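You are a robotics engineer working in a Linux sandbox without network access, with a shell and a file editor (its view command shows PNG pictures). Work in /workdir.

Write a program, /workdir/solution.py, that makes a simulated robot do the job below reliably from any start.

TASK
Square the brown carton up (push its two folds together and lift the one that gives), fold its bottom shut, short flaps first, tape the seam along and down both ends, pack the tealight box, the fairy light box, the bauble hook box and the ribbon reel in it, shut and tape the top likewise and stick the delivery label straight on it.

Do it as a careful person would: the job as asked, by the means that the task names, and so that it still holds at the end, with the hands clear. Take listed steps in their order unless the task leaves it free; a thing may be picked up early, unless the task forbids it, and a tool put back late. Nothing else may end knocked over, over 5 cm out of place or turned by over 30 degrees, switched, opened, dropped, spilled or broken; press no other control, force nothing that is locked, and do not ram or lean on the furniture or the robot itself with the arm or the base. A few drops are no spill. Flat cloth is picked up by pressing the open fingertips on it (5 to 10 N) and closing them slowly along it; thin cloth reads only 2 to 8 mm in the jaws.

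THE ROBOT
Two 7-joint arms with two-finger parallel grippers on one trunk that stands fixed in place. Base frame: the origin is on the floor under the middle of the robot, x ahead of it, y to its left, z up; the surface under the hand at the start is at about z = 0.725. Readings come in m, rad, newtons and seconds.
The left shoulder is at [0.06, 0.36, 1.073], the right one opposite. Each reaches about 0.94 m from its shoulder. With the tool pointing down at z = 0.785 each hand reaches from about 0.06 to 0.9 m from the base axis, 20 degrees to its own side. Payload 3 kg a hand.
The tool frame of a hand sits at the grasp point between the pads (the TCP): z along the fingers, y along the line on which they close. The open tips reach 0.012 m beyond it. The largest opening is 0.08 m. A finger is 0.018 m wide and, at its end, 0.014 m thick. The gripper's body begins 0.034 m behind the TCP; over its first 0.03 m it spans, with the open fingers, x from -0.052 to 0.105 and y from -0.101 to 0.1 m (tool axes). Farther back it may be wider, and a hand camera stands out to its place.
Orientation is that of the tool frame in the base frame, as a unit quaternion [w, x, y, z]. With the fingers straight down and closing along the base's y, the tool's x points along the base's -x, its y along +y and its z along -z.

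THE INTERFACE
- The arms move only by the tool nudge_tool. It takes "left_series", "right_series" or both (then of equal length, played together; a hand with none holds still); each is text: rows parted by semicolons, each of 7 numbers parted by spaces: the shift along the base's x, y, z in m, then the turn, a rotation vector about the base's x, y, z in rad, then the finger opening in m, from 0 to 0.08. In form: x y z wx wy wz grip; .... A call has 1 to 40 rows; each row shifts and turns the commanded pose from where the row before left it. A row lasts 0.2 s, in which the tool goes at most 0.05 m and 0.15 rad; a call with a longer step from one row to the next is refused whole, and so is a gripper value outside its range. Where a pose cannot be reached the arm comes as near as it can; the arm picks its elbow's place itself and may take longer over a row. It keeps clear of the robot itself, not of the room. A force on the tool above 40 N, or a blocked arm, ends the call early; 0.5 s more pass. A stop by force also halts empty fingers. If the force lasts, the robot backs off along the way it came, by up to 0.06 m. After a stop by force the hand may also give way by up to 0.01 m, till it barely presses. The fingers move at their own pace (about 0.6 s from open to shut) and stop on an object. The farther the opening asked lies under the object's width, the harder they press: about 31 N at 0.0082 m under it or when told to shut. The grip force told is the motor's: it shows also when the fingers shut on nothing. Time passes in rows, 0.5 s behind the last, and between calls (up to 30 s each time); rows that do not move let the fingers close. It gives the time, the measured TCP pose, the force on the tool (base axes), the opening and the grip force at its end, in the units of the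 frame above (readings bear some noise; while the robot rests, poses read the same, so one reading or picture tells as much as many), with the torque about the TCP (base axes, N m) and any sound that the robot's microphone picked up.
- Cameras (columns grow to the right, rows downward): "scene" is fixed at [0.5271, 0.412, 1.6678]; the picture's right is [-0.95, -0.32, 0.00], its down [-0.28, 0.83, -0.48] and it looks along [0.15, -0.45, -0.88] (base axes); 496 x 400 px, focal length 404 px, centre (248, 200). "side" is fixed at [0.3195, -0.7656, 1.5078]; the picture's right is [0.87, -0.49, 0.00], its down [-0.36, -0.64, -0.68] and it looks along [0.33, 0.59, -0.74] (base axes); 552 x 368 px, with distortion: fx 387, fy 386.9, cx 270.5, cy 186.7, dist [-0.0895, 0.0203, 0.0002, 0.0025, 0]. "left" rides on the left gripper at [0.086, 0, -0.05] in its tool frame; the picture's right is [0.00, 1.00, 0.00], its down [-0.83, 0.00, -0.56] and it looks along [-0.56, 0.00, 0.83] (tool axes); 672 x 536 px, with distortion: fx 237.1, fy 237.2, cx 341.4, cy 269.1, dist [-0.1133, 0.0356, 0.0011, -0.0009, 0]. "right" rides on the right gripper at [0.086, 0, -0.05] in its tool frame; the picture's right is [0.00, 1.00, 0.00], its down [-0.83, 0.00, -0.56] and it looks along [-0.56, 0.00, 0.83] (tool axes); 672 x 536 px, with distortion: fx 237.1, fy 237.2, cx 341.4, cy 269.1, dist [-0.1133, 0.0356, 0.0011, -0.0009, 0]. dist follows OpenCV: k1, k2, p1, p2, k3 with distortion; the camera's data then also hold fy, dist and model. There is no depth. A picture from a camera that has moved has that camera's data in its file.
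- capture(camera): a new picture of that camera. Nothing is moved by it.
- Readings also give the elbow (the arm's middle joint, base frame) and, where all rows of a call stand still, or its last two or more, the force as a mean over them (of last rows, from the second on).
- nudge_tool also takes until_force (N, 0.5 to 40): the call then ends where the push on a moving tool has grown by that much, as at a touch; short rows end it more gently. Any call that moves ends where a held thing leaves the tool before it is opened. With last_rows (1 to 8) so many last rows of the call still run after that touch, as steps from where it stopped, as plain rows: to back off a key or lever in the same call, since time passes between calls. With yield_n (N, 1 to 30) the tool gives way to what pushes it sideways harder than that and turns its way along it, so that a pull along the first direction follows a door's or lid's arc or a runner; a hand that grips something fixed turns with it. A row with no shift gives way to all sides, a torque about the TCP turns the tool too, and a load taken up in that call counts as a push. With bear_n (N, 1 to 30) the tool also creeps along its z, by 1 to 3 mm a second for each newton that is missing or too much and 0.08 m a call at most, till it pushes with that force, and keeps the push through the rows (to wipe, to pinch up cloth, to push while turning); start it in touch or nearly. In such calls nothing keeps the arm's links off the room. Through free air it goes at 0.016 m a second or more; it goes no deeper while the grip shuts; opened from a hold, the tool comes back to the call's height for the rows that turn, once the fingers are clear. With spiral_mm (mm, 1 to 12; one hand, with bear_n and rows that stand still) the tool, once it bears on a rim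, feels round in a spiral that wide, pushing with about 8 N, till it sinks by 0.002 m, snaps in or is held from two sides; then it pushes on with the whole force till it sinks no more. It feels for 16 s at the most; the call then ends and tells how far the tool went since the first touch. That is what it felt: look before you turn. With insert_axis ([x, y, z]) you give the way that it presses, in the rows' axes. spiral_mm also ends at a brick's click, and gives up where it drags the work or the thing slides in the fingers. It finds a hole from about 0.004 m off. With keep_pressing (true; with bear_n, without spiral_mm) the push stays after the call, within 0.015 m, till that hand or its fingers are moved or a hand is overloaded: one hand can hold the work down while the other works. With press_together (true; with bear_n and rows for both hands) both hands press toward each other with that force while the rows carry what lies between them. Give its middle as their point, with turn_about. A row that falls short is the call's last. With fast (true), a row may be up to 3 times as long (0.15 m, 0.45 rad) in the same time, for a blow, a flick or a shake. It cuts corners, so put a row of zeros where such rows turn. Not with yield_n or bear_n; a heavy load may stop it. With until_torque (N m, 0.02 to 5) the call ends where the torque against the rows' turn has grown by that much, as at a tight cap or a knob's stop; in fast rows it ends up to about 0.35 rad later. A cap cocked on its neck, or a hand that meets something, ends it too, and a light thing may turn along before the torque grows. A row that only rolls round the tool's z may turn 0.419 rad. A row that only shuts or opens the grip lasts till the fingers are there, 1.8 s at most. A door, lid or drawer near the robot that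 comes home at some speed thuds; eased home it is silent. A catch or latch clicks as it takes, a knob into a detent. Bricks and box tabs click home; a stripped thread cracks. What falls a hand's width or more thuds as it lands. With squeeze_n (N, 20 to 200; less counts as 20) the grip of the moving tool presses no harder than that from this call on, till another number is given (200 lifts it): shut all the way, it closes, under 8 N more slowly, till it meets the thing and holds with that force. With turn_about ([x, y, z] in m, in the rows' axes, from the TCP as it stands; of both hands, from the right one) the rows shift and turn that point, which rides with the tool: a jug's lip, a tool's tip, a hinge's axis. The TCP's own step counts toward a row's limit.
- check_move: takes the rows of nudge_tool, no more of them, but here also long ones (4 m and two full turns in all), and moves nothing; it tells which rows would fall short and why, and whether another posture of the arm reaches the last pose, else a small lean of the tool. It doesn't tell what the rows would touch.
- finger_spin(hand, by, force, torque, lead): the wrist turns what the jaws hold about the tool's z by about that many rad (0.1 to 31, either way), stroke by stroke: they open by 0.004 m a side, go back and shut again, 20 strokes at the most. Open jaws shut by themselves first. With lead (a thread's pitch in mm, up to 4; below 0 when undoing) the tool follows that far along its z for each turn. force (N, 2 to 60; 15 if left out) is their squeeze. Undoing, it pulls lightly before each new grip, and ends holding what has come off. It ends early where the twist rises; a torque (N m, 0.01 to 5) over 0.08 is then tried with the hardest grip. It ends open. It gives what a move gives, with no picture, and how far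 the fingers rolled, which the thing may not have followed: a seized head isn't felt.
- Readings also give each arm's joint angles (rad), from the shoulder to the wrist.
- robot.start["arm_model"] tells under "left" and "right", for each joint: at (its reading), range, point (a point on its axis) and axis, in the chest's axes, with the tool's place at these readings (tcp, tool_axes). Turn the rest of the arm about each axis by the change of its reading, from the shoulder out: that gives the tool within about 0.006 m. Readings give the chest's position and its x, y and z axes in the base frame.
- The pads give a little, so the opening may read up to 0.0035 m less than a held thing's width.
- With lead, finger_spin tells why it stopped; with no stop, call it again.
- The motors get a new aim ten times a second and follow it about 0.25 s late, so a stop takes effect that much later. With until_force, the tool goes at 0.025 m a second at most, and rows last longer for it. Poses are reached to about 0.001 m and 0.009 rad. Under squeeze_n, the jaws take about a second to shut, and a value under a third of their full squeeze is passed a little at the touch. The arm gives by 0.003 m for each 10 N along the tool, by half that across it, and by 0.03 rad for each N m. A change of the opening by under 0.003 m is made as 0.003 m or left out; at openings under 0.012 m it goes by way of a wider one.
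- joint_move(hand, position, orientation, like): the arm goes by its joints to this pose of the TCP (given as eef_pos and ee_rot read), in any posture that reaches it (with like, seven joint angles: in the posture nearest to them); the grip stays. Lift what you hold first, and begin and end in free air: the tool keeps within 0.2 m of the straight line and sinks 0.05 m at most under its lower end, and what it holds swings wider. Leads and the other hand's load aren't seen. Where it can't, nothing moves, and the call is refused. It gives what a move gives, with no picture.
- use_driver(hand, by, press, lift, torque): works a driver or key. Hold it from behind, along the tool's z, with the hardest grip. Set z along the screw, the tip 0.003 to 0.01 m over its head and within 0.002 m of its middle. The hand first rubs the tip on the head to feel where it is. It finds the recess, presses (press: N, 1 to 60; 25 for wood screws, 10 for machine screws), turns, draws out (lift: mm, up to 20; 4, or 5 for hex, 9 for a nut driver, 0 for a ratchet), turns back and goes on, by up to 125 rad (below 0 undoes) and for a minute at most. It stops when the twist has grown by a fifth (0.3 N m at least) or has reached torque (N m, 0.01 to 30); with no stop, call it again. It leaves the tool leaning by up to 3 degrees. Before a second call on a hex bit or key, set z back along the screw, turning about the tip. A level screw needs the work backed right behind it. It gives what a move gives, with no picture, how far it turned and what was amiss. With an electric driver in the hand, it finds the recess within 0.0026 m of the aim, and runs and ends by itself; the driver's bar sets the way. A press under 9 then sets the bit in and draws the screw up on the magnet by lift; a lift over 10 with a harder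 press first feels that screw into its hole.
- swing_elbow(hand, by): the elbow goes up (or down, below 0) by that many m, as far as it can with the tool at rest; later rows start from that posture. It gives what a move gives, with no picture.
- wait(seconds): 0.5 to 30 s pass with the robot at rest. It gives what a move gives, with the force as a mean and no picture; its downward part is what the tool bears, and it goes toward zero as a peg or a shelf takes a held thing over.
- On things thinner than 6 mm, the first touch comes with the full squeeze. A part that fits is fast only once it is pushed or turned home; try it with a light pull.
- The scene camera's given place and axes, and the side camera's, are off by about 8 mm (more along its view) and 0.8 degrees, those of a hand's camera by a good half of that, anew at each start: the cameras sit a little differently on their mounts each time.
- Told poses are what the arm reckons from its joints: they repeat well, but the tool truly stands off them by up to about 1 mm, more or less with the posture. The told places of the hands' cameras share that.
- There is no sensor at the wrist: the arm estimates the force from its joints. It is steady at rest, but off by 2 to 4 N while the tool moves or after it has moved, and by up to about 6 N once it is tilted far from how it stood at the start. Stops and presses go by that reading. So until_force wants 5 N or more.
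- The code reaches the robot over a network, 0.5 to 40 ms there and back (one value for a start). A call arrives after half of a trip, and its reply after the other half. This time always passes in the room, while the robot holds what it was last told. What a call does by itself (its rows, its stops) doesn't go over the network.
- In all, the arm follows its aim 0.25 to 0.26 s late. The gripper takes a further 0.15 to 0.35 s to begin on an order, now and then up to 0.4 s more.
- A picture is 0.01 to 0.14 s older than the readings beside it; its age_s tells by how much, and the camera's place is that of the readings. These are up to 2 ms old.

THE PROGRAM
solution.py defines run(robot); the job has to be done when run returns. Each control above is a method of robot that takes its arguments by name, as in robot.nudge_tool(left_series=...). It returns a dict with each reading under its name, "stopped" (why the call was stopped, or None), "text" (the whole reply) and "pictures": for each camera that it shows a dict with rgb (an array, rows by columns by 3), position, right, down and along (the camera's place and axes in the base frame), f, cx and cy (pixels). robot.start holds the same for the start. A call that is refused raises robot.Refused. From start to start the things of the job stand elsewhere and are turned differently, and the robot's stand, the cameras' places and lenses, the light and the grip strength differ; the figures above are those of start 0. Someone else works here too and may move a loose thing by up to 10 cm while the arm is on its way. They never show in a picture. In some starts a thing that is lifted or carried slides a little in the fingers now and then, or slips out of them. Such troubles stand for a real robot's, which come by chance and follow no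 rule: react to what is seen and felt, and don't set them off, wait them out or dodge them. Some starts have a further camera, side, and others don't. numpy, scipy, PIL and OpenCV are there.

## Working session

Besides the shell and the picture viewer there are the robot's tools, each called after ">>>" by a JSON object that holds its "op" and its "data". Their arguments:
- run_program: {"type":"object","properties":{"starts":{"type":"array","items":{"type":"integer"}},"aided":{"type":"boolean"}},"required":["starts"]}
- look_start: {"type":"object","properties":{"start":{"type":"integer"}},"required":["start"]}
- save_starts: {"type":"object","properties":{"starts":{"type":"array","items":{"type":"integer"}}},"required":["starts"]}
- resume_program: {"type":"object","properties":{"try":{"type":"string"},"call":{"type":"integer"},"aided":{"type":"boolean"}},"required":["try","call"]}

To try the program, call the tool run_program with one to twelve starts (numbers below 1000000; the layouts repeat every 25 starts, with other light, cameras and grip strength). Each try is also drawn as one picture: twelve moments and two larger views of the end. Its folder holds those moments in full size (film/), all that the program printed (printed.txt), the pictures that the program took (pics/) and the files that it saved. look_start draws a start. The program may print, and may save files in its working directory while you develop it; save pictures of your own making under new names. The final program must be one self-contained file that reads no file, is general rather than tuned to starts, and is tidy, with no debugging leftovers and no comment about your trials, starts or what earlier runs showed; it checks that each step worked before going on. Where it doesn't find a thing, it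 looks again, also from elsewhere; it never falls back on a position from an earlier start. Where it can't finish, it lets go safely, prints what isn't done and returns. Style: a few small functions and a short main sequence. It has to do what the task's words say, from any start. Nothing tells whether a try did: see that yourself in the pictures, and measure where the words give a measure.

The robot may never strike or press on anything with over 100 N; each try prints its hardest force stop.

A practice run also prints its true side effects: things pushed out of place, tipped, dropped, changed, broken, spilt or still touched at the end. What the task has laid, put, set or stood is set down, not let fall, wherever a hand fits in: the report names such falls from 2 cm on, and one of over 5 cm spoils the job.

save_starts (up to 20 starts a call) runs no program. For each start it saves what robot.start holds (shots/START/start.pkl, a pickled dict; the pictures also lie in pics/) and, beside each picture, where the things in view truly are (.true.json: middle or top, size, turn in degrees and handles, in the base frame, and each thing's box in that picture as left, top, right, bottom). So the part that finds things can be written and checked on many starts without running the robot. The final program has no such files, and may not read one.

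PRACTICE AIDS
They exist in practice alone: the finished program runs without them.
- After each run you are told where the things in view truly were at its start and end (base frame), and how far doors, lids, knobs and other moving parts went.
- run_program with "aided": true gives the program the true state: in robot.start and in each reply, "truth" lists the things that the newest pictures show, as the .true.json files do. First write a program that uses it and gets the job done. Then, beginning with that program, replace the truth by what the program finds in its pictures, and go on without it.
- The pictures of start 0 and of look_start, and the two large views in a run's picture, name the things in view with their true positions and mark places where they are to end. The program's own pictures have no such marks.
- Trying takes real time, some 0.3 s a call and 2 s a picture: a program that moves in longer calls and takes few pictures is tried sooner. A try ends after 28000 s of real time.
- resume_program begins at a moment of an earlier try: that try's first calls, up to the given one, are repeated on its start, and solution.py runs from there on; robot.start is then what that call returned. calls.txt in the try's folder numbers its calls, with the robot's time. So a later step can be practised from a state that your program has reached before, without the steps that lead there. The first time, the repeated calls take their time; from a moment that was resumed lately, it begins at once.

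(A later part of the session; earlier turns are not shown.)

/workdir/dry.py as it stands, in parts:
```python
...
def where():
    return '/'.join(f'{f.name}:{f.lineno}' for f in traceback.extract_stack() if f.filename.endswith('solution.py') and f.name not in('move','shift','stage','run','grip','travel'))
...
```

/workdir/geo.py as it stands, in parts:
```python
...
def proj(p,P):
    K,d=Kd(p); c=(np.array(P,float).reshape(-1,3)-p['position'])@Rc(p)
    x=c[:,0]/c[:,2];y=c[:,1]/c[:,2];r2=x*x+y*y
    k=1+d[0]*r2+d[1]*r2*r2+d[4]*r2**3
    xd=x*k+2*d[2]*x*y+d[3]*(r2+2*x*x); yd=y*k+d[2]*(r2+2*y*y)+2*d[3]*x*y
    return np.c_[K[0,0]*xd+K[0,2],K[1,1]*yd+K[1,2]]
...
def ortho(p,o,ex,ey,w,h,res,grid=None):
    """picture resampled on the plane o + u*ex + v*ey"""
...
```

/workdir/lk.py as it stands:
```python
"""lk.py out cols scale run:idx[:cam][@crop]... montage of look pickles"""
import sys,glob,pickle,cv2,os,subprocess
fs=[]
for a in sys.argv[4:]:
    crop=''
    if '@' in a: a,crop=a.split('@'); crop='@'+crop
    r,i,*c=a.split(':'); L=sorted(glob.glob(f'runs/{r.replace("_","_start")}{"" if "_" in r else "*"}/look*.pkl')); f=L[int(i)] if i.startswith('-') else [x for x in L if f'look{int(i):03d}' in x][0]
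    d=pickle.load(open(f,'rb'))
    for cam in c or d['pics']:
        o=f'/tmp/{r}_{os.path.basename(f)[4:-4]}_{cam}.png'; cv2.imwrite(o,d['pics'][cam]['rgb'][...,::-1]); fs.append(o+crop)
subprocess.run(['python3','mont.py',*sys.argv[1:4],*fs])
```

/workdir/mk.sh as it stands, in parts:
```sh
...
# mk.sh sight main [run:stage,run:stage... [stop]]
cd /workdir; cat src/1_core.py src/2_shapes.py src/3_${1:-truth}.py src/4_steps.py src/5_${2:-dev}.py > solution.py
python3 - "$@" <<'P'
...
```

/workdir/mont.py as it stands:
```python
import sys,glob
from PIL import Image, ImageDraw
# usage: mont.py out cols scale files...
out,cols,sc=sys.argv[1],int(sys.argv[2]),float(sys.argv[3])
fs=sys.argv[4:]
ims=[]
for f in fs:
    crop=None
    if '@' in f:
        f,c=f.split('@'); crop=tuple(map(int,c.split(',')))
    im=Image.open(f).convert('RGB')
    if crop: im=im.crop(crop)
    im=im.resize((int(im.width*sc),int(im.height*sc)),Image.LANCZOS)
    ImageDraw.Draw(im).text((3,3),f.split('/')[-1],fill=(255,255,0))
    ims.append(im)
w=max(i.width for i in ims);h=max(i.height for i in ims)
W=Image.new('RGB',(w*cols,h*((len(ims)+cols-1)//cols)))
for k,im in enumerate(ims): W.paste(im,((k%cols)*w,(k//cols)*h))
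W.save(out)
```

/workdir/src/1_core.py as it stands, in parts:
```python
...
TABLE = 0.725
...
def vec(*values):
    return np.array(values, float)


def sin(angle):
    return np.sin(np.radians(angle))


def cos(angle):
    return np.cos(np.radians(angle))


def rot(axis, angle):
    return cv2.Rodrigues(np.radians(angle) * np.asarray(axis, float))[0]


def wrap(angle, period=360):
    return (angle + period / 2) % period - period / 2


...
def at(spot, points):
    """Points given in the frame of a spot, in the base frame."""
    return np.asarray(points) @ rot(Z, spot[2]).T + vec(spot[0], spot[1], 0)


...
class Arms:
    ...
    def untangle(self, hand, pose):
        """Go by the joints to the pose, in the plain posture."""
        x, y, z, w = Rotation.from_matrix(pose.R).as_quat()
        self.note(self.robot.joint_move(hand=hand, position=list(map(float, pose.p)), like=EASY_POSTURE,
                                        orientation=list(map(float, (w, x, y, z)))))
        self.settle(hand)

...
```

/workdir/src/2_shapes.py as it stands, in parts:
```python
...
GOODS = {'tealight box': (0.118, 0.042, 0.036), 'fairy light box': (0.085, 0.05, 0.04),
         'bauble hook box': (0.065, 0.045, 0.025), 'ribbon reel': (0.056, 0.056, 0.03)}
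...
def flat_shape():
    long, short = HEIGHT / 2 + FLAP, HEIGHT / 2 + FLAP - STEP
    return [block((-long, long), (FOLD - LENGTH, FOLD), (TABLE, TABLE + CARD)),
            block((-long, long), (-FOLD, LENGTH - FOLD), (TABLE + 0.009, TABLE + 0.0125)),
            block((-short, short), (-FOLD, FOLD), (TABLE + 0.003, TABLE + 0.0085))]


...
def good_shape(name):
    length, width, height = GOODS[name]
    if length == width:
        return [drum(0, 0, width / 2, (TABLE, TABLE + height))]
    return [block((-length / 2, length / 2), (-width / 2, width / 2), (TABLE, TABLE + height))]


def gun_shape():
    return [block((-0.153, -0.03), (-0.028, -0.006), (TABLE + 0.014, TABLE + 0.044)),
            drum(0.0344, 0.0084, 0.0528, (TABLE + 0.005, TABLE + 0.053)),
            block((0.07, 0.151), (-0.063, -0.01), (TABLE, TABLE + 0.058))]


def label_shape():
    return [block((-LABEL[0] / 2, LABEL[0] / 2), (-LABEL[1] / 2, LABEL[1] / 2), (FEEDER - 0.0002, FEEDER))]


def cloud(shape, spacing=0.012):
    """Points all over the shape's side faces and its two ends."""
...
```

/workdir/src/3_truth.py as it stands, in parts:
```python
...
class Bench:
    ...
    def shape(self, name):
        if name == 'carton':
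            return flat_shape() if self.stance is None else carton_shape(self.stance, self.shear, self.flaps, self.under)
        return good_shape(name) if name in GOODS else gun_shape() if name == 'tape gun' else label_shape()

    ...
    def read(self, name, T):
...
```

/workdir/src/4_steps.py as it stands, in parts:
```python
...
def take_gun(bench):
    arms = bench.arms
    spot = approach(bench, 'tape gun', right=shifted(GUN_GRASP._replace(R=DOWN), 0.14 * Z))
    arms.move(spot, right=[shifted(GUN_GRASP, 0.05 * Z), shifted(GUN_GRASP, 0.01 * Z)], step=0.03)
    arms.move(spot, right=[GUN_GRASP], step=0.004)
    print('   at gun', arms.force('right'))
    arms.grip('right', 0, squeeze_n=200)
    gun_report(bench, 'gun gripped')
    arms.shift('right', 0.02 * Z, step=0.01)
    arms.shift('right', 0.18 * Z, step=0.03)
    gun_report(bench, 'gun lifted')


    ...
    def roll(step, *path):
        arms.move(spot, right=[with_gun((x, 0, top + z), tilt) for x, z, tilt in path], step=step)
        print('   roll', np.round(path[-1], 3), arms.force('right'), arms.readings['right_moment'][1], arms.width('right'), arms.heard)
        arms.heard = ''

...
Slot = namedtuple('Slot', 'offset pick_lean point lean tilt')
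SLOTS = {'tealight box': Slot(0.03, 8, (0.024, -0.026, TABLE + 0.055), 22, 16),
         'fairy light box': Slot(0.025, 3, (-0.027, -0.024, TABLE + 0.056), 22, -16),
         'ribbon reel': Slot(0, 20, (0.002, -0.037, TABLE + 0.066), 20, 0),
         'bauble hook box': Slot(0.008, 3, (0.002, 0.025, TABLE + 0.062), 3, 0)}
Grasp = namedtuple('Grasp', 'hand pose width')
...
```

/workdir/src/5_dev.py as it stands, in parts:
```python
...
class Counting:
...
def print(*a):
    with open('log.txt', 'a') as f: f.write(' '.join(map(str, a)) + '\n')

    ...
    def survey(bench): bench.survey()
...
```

View /tmp/a.png

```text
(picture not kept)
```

```bash
cd /workdir && sed -i "s|o=f'/tmp/{os.path.basename(f)\[4:-4\]}_{cam}.png'|o=f'/tmp/{r}_{os.path.basename(f)[4:-4]}_{cam}.png'|" lk.py && grep -c "tmp/{r}_" lk.py && cat > vt.py <<'E'
"""vision test helpers"""
import pickle,glob,numpy as np,cv2,sys,time
np.set_printoptions(suppress=True,linewidth=200,precision=4)
def lib(*parts):
    g={}; exec(''.join(open(f'/workdir/src/{p}.py').read() for p in parts),g); return g
def looks(run,tag='*'): return sorted(glob.glob(f'/workdir/runs/{run}/look*_{tag}.pkl'))
def load(f): return pickle.load(open(f,'rb'))
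RUNS=[d.split('/')[-1] for d in sorted(glob.glob('/workdir/runs/0[45]*')) if len(glob.glob(d+'/look*survey.pkl'))>=4]
def true_spot(name,T,stance=None):
    """exact-ish spot from truth (None if not listed)"""
    if name!='carton':
        t=T.get({'tape gun':'red tape gun','label':'delivery label'}.get(name,name))
        return t and np.array([*t['centre'][:2],t['yaw']+(90 if name=='label' else 0)])
    b,f=T.get('brown carton back wall'),T.get('brown carton')
    if stance is None:
        if not b: return None
        yaw=f['yaw']+90 if f else np.degrees(np.arctan2(-b['axis'][1],-b['axis'][0])); a=np.radians(yaw)
        return np.array([b['centre'][0]-.075*np.sin(a),b['centre'][1]+.075*np.cos(a),yaw])
    if not(b and f): return None
    c=(np.array(f['centre'])+b['centre'])/2; d=np.array(f['centre'])-b['centre']
    yaw=(np.degrees(np.arctan2(d[1],d[0]))+45)%90-45
    if stance in(1,3): yaw=(f['yaw']+45)%90-45
    return np.array([c[0],c[1],yaw])
E
cat > /tmp/col.py <<'E'
import sys; sys.path.insert(0,'/workdir')
from vt import *; import geo
g=lib('1_core','2_shapes'); globals().update({k:g[k] for k in g if not k.startswith('__')})
print(RUNS)
rows={}
for r in RUNS:
  for h in ('left','right'):
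    tab=[]; D=[load(f) for f in looks(r,'survey')[:4]]
    T={}; [T.update(d['truth']) for d in D]
    P=np.array([(x,y,.725) for x in np.arange(.58,.92,.01) for y in np.arange(-.7,.38,.01)])
    p=D[0]['pics'][h]; uv=geo.proj(p,P).round().astype(int); ok=(uv>=0).all(1)&(uv<(672,340)).all(1)
    c=p['rgb'][uv[ok,1],uv[ok,0]].astype(float); w=np.median(c,0)
    m=np.abs(np.log((c+1)/w)).max(1)<.3; w=np.median(c[m],0)
    print(r,h,'table',w,'frac',m.mean().round(2),'body',np.median(p['rgb'][520:,200:450].reshape(-1,3),0), 'noise',np.std(p['rgb'][525:530,300:340,1].astype(float)-cv2.blur(p['rgb'],(5,5))[525:530,300:340,1]).round(1))
    for d in D:
      p=d['pics'][h]; I=np.log((cv2.GaussianBlur(p['rgb'],(0,0),1)+4.)/(w+4))
      for n in ('carton','tape gun','label',*GOODS):
        s=true_spot(n,T)
        if s is None: continue
        shp=flat_shape() if n=='carton' else good_shape(n) if n in GOODS else gun_shape()[:2] if n=='tape gun' else label_shape()
        M=np.zeros((536,672),np.uint8)
        for pr in shp:
            Q=at(s,cloud([pr],.02)); 
            if ((Q-p['position'])@p['along']).min()<.05: continue
            q=geo.proj(p,Q)
            if abs(q).max()<1500: cv2.fillConvexPoly(M,cv2.convexHull(q.round().astype(np.int32)),1)
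        M=cv2.erode(M,np.ones((9,9))); M[335:]=0
        v=I[M>0]
        if len(v)>50: rows.setdefault(n,[]).append(v[np.random.randint(len(v),size=200)])
      uv=geo.proj(p,P).round().astype(int); ok=(uv>=0).all(1)&(uv<(672,335)).all(1)&((P-p['position'])@p['along']>.05)
      v=I[:335].reshape(-1,3); rows.setdefault('all',[]).append(v[np.random.randint(len(v),size=400)])
pickle.dump(rows,open('/tmp/rows.pkl','wb'))
ims=[]
for n,L in rows.items():
    v=np.concatenate(L); a=v[:,0]-v[:,1]; b=v[:,2]-v[:,1]; l=v.mean(1); out=[]
    for u,w,ru,rw in ((a,b,(-1,1.6),(-1.3,1)),(a-b,l,(-1.3,1.8),(-1.5,1.5))):
        H=np.histogram2d(w,u,(300,300),(rw,ru))[0][::-1]; im=cv2.applyColorMap((255*np.log1p(H)/np.log1p(H.max())).astype(np.uint8),cv2.COLORMAP_INFERNO)
        for t in np.arange(-1,1.6,.5):
            x=int((t-ru[0])/(ru[1]-ru[0])*300); y=int((rw[1]-t)/(rw[1]-rw[0])*300); cc=(120,120,120) if t==0 else (50,50,50)
            cv2.line(im,(x,0),(x,300),cc); cv2.line(im,(0,y),(300,y),cc)
        cv2.putText(im,n,(3,14),0,.5,(255,255,255)); out.append(im)
    ims.append(np.hstack(out))
ims.append(0*ims[0])
cv2.imwrite('/tmp/a.png',np.vstack([np.hstack(ims[i:i+3]) for i in (0,3,6)]))
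E
python3 /tmp/col.py
```

```text
1
['050_start10', '050_start12', '050_start13', '050_start17', '050_start19', '050_start2', '050_start21', '050_start22', '050_start23', '050_start4', '050_start6', '050_start8']
050_start10 left table [76. 73. 70.] frac 0.52 body [110.  99.  88.] noise 0.8
050_start10 right table [81. 76. 71.] frac 0.48 body [124. 108.  93.] noise 0.8
050_start12 left table [76. 74. 72.] frac 0.48 body [111. 101.  92.] noise 1.5
050_start12 right table [83. 81. 78.] frac 0.49 body [137. 127. 114.] noise 1.4
050_start13 left table [74. 75. 75.] frac 0.46 body [99. 94. 88.] noise 1.8
050_start13 right table [73. 72. 73.] frac 0.49 body [132. 125. 118.] noise 1.3
050_start17 left table [89. 86. 82.] frac 0.51 body [127. 116. 102.] noise 0.9
050_start17 right table [97. 89. 86.] frac 0.59 body [170. 148. 132.] noise 0.7
050_start19 left table [90. 92. 93.] frac 0.48 body [176. 170. 157.] noise 0.8
050_start19 right table [81. 78. 77.] frac 0.5 body [130. 118. 106.] noise 1.3
050_start2 left table [83. 81. 78.] frac 0.46 body [125. 114. 102.] noise 2.4
050_start2 right table [82. 81. 79.] frac 0.49 body [132. 121. 108.] noise 0.8
050_start21 left table [75. 73. 73.] frac 0.56 body [103.  95.  87.] noise 0.9
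050_start21 right table [76. 72. 70.] frac 0.53 body [110.  98.  87.] noise 2.4
050_start22 left table [82. 79. 79.] frac 0.47 body [128. 117. 108.] noise 1.5
050_start22 right table [83. 81. 79.] frac 0.48 body [136. 125. 112.] noise 1.5
050_start23 left table [89. 86. 81.] frac 0.42 body [113. 102.  90.] noise 2.3
050_start23 right table [74. 69. 64.] frac 0.47 body [118. 104.  90.] noise 1.1
050_start4 left table [76. 74. 73.] frac 0.59 body [115. 105.  97.] noise 1.6
050_start4 right table [73. 75. 78.] frac 0.56 body [123. 119. 114.] noise 2.2
050_start6 left table [71. 70. 70.] frac 0.51 body [111. 103.  96.] noise 1.0
050_start6 right table [80. 77. 76.] frac 0.51 body [128. 117. 107.] noise 0.8
050_start8 left table [77.5 76.  75. ] frac 0.42 body [127. 117. 108.] noise 2.0
050_start8 right table [74. 73. 70.] frac 0.47 body [120. 110.  98.] noise 1.5/tmp/col.py:30: RuntimeWarning: invalid value encountered in cast
  uv=geo.proj(p,P).round().astype(int); ok=(uv>=0).all(1)&(uv<(672,335)).all(1)&((P-p['position'])@p['along']>.05)
```

View /tmp/a.png

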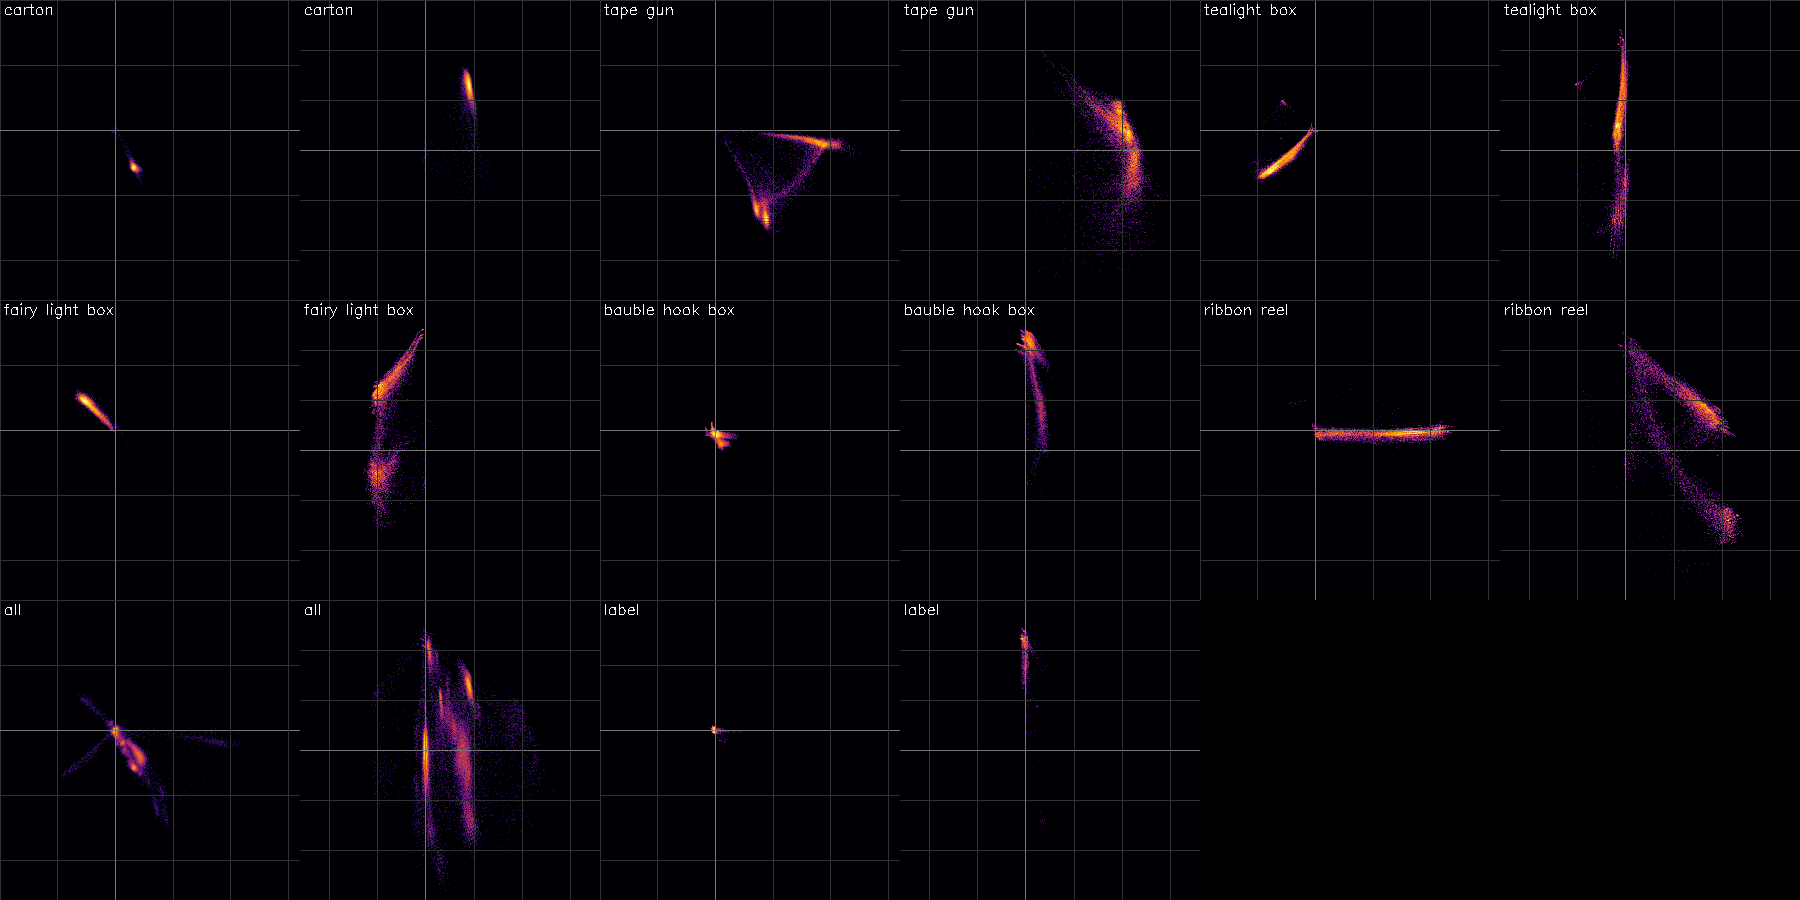

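```bash
cd /workdir && python3 lk.py /tmp/a.png 4 0.72 050_6:22:right 050_6:30:right 050_6:77:right 050_6:78:right 050_6:58:left 050_6:59:left 050_6:53:left 050_6:54:left 050_6:39:left 050_6:40:left 050_6:41:left 050_6:43:left 050_6:13:left 050_6:14:left 050_6:14:right 050_6:15:right
```

```text
(no output)
```

View /tmp/a.png

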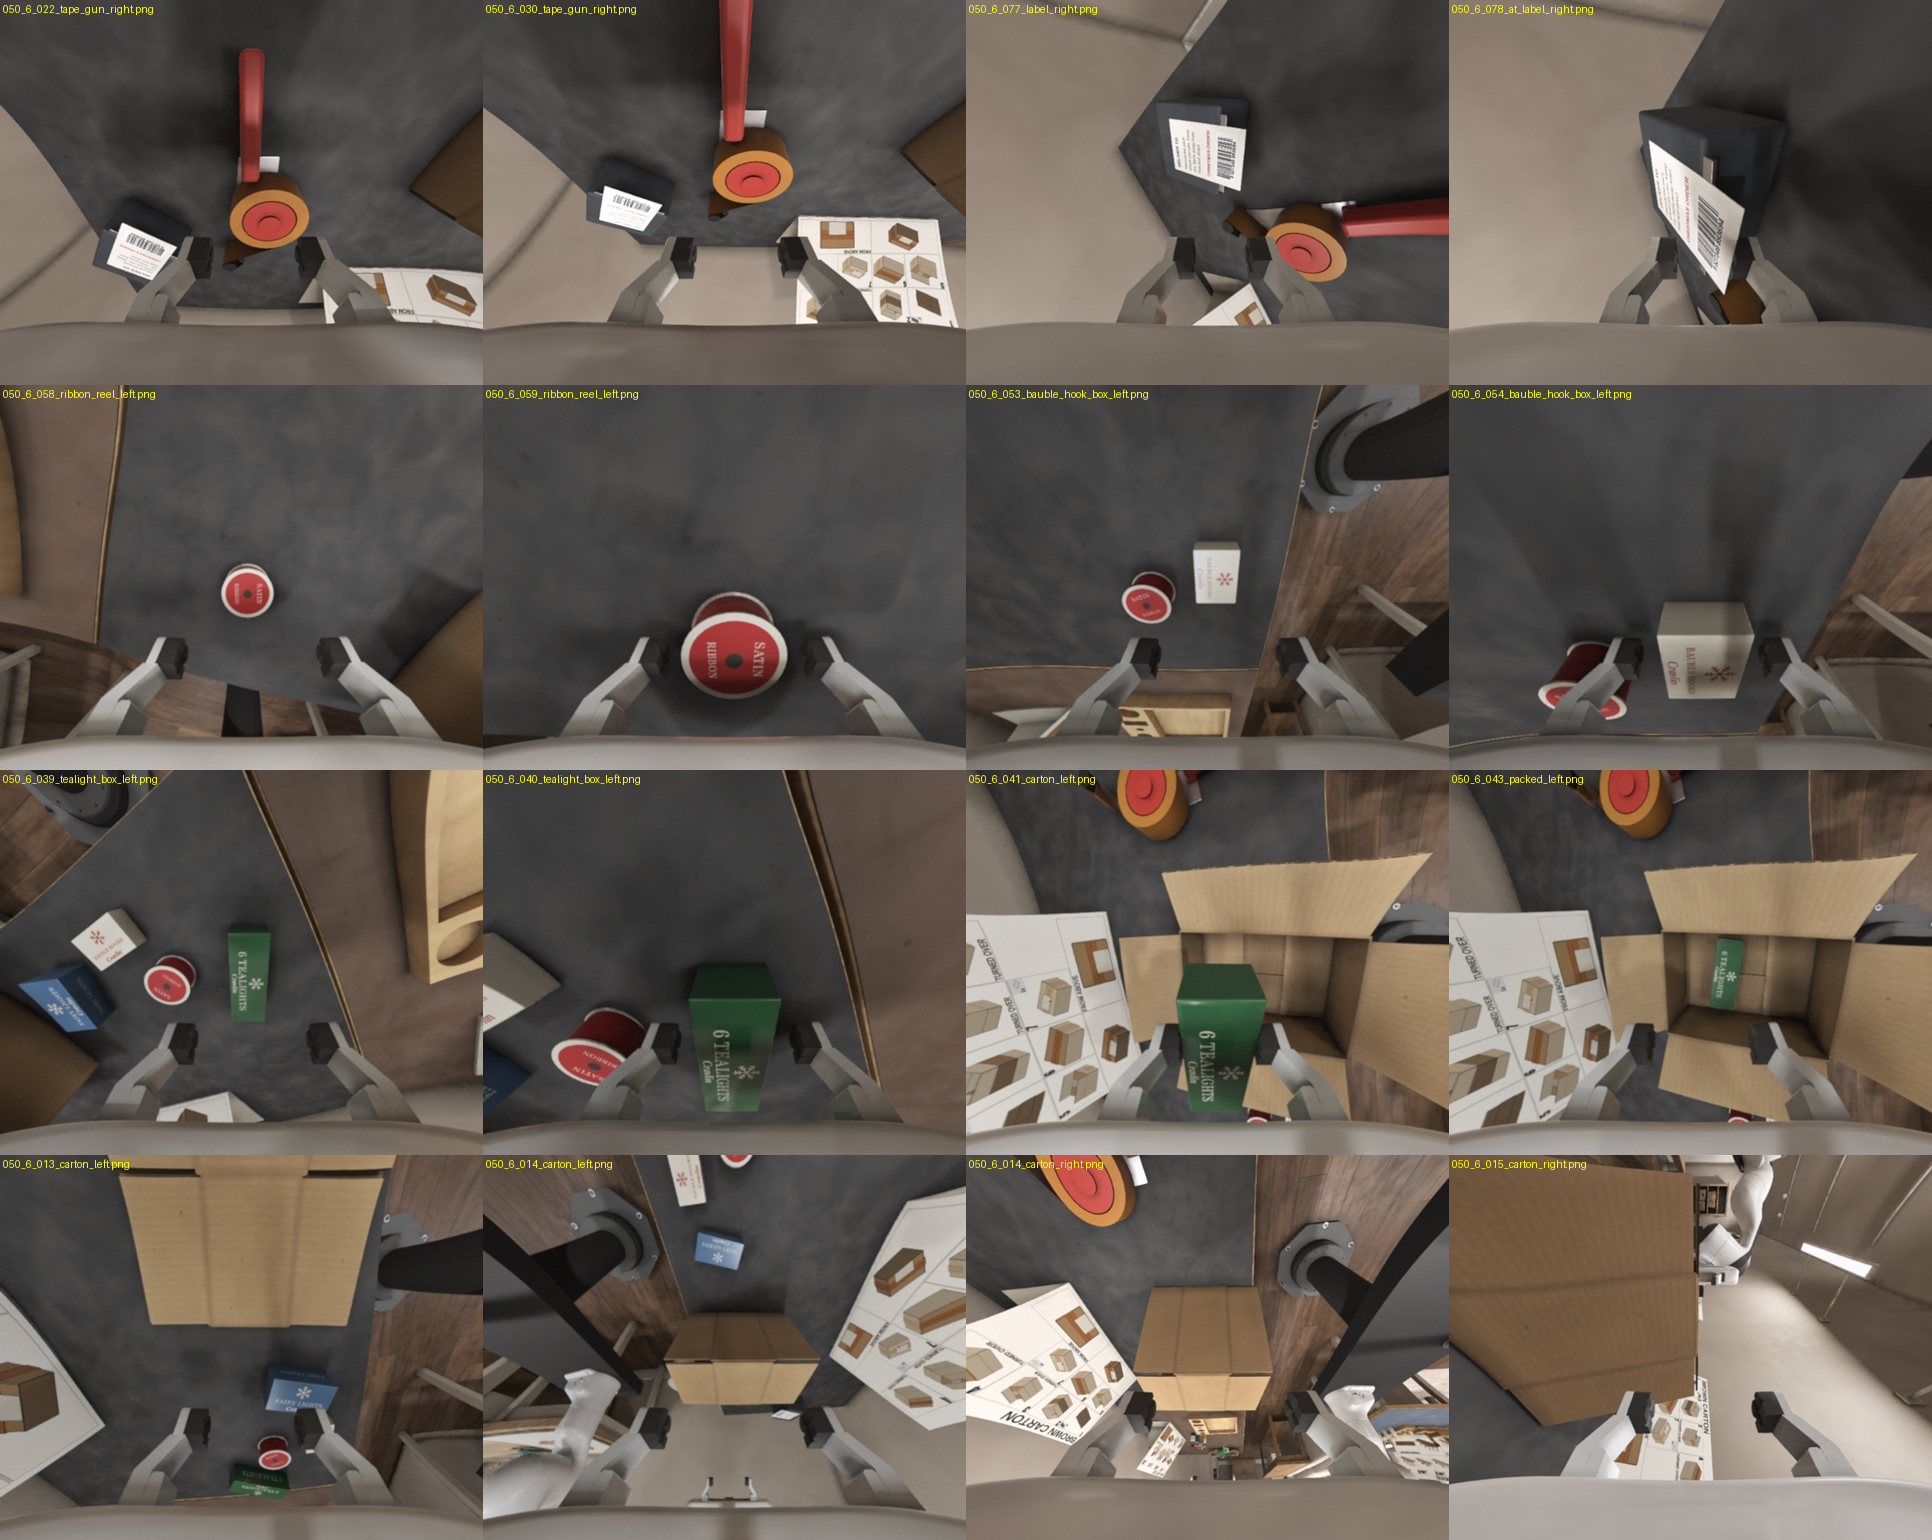

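```bash
cd /workdir && cat > src/3_sight.py <<'E'
# ---------------------------------------------------------------- seeing

# Each colour's hue (the direction of log R/G and log B/G), the tolerance of that, and its least saturation.
HUES = {'card': (-61, 16, 0.2), 'tape': (-58, 16, 0.72), 'red': (-4, 26, 0.4), 'green': (-140, 40, 0.14), 'blue': (138, 40, 0.12)}
COLOURS = {'carton': 'card', 'tape gun': 'red', 'label': 'white', 'tealight box': 'green', 'fairy light box': 'blue',
           'ribbon reel': 'red', 'bauble hook box': 'white'}
LOOSE_SPOT = vec(0.01, 0.01, 5)
LOOSE_MOUNT = vec(0.004, 0.004, 0.005, 0.5, 0.5, 0.5)


def ramp(value, low, high):
    return np.clip((value - low) / (high - low), 0, 1)


def sample(image, pixels):
    """The image's values at an array of pixel places; zero outside it."""
    places = np.clip(pixels, -9, 9999).astype(np.float32)
    return cv2.remap(image, places.reshape(len(places), -1, 2), None, cv2.INTER_LINEAR).reshape(places.shape[:-1] + image.shape[2:])


class View:
    """A picture of a hand's camera, freed of distortion. The mount corrects the camera's told place."""

    def __init__(self, picture, mount, screens):
        self.lens = np.array([[picture['f'], 0, picture['cx']], [0, picture.get('fy', picture['f']), picture['cy']], [0, 0, 1]])
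        flat = cv2.undistort(picture['rgb'], self.lens, np.array(picture.get('dist', np.zeros(5)), float))
        self.rgb = cv2.GaussianBlur(flat.astype(np.float32), (0, 0), 0.7)
        self.axes = np.c_[picture['right'], picture['down'], picture['along']]
        self.place, self.mount = np.array(picture['position']), mount
        screened = cv2.dilate(self.shadow(screens), np.ones((9, 9)))
        self.free = cv2.copyMakeBorder(1 - screened[3:-3, 3:-3], 3, 3, 3, 3, cv2.BORDER_CONSTANT)
        self.grey, self.maps = None, {}

    def project(self, points):
        """Pixels, and depths along the camera's axis."""
        local = ((points - self.place) @ self.axes - self.mount[:3]) @ rot(self.mount[3:], 1)
        return local @ self.lens[:2].T / np.maximum(local[..., 2:], 0.01), local[..., 2]

    def shadow(self, shape):
        """What the shape covers, at half the picture's size."""
        mask = np.zeros((self.rgb.shape[0] // 2, self.rgb.shape[1] // 2), np.uint8)
        for prism in shape:
            pixels, depth = self.project(prism.reshape(-1, 3))
            if depth.max() > 0.02:
                cv2.fillConvexPoly(mask, cv2.convexHull((4 * pixels - 2).round().astype(np.int32)), 1, shift=3)
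        return mask

    def sees(self, pixels):
        return sample(self.free, pixels / 2) > 0

    def table_grey(self):
        pixels, _ = self.project(grid(0.58, 0.92, -0.7, 0.38, 0.01, TABLE).reshape(-1, 3))
        colours = sample(self.rgb, pixels)[self.sees(pixels)]
        near = np.abs(np.log((colours + 1) / np.median(colours, axis=0))).max(axis=1) < 0.3
        return np.median(colours[near], axis=0)

    def likeness(self, colour):
        """From 0 to 1, how much each pixel is of the colour; at half the picture's size."""
        if colour not in self.maps:
            tone = np.log((cv2.resize(self.rgb, self.free.shape[::-1], interpolation=cv2.INTER_AREA) + 4) / (self.grey + 4))
            red, blue = tone[..., 0] - tone[..., 1], tone[..., 2] - tone[..., 1]
            if colour == 'white':
                like = ramp(tone.mean(axis=2), 0.3, 0.7) * ramp(np.hypot(red, blue), 0.3, 0.2)
            else:
                hue, tolerance, least = HUES[colour]
                off = abs(wrap(np.degrees(np.arctan2(blue, red)) - hue))
                like = ramp(off, tolerance, tolerance / 2) * ramp(np.hypot(red, blue), 0.75 * least, 1.15 * least)
            self.maps[colour] = like.astype(np.float32)
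        return self.maps[colour]

    def likeness_at(self, colour, pixels):
        return sample(self.likeness(colour), pixels / 2 - 0.25)

    def fill(self, shape, colour):
        """The number of pixels in the shape's outline and the colour's sum over them; the same for a rim round it."""
        mask = self.shadow(shape)
        zones = mask & self.free, (cv2.dilate(mask, np.ones((7, 7))) - mask) & self.free
        return np.array([cv2.countNonZero(zone) * vec(1, cv2.mean(self.likeness(colour), zone)[0]) for zone in zones])

    def outline(self, shape):
        """Places along the shape's outline: the weights that mix each from its corners, and the outward directions."""
        corners = np.concatenate([prism.reshape(-1, 3) for prism in shape])
        pixels, depth = self.project(corners)
        pick, mixes, normals, first = np.eye(len(corners)), [], [], 0
        for prism in shape:
            hull = first + cv2.convexHull(pixels[first:first + prism.size // 3].astype(np.float32), returnPoints=False).ravel()
            first += prism.size // 3
            for a, b in zip(hull, np.roll(hull, -1)):
                along = pixels[b] - pixels[a]
                count = int(np.clip(np.linalg.norm(along) / 6, 1, 40))
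                share = (np.arange(count)[:, None] + 0.5) / count
                mixes.append(pick[a] * (1 - share) + pick[b] * share)
                normals.append(np.tile(vec(along[1], -along[0]) / (np.linalg.norm(along) + 1e-9), (count, 1)))
        mix, normal = np.concatenate(mixes), np.concatenate(normals)
        places, depth = self.project(mix @ corners)
        keep = self.sees(places) & (depth > 0.03) & (sample(self.shadow(shape), (places + 4 * normal) / 2) == 0)
        return mix[keep], normal[keep], places[keep]

    def edges(self, places, normal, colour, reach):
        """How far along each direction the colour's edge lies; nan where there is none within reach."""
        steps = np.arange(-reach - 3, reach + 3.1, 0.25)
        line = places[:, None] + steps[:, None] * normal[:, None]
        rgb, like = sample(self.rgb, line), self.likeness_at(colour, line)
        change = np.linalg.norm(rgb[:, 16:-8] - rgb[:, 8:-16], axis=2)
        inside, outside, steps = like[:, :-24], like[:, 24:], steps[12:-12]
        rough = (change * (inside + 0.1) * (1.2 - outside) * np.exp(-(steps / reach) ** 2 / 2)).argmax(axis=1)
        best = np.where(abs(steps - steps[rough, None]) <= 1, change, 0).argmax(axis=1)
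        rows = np.arange(len(places))
        return np.where((change[rows, best] > 8) & (inside[rows, best] > 0.2) & (abs(steps[best]) < reach), steps[best], np.nan)


def grid(x_from, x_to, y_from, y_to, step, z):
    x, y = np.mgrid[x_from:x_to:step, y_from:y_to:step]
    return np.dstack([x, y, z + 0 * x])


def overlap(views, shape, colour):
    """A score that peaks where the colour fills the shape, and the colour's contrast across the outline."""
    (area, inside), (rim_area, outside) = sum(view.fill(shape, colour) for view in views)
    return inside - 0.4 * area - 0.5 * outside, inside / (area + 10) - outside / (rim_area + 1)


def climb(score, values, steps, halvings=3):
    """Change the values in place, one by one and in ever smaller steps, as long as the score grows."""
    best = score()
    for scale in 0.5 ** np.arange(halvings + 1):
        for _ in range(8):
            before = best
            for (array, step), way in itertools.product(zip(values, steps), (scale, -scale)):
                for index in np.flatnonzero(step):
                    array[index] += way * step[index]
                    now = score()
                    if now > best:
                        best = now
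                    else:
                        array[index] -= way * step[index]
            if best == before:
                break


def fit_edges(views, things, values, spreads, reaches=(7, 4, 2.5)):
    """Change the values in place until the outlines of the things, each a shape's function and a colour, lie on edges.

    Returns the share of the outlines that does.
    """
    cuts = np.cumsum([len(array) for array in values])[:-1]
    guess, spread = np.concatenate(values), np.concatenate(spreads)
    state = np.zeros(len(guess))

    def misses(state, matches):
        for array, part in zip(values, np.split(guess + state * spread, cuts)):
            array[:] = part
        corners = [np.concatenate([prism.reshape(-1, 3) for prism in shape_of()]) for shape_of, _ in things]
        return np.concatenate([[]] + [((view.project(mix @ corners[index])[0] - aims) * normal).sum(axis=1)
                                      for view, index, mix, normal, aims in matches])

    for reach in reaches:
        matches, total = [], 5
        for view, (index, (shape_of, colour)) in itertools.product(views, enumerate(things)):
            mix, normal, places = view.outline(shape_of())
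            if len(places):
                offset = view.edges(places, normal, colour, reach)
                found = ~np.isnan(offset)
                matches.append((view, index, mix[found], normal[found], (places + offset[:, None] * normal)[found]))
                total += len(places)
        miss = misses(state, matches)
        slopes = np.array([(misses(state + 0.01 * unit, matches) - miss) / 0.01 for unit in np.eye(len(state))]).T
        step = 0 * state
        for scale in np.linspace(reach, reach / 5, 8):
            weighted = slopes.T / (1 + ((miss + slopes @ step) / scale) ** 2) ** 2 / 4
            step = -np.linalg.solve(weighted @ slopes + np.eye(len(state)), weighted @ miss + state)
        state += step
        miss = misses(state, matches)
    return (abs(miss) < 1.5).sum() / total


def likely_spots(views, colour, level, size, area):
    """Where on a level plane a patch of the colour of about that size stands out most."""
    places = grid(*area, 0.005, level)
    seen, colours = 0.5, 0
    for view in views:
        pixels, depth = view.project(places)
        shown = view.sees(pixels) & (depth > 0.03)
        seen, colours = seen + shown, colours + shown * view.likeness_at(colour, pixels)
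    inner, outer = (cv2.GaussianBlur(colours / seen, (0, 0), size * share / 0.005) for share in (0.3, 0.8))
    height = inner - outer
    peaks = (height == cv2.dilate(height, np.ones((7, 7)))) & (height > 0.3 * height.max()) & (height > 0.02)
    return places[peaks][np.argsort(-height[peaks])[:5], :2]


E
cat > /tmp/t1.py <<'E'
import sys; sys.path.insert(0,'/workdir')
from vt import *; import geo
d=load(looks('050_start6')[21]); p=d['pics']['right']; s=true_spot('tape gun',d['truth']); print(s)
a=np.radians(s[2]); ex=np.array([np.cos(a),np.sin(a),0]); ey=np.array([np.sin(a),-np.cos(a),0])
ims=[geo.ortho(p,np.r_[s[:2],z]-.16*ex-.07*ey,ex,ey,.32,.14,.0004,.01) for z in (.778,.762)]
d=load(looks('050_start6')[58]); p=d['pics']['left']; s=true_spot('ribbon reel',d['truth'])
ims.append(geo.ortho(p,np.r_[s[:2],.755]-.16*ex-.04*ey,ex,ey,.32,.08,.0004,.01))
cv2.imwrite('/tmp/a.png',np.vstack(ims))
E
python3 /tmp/t1.py
```

```text
[ 0.74  -0.477  3.   ]
```

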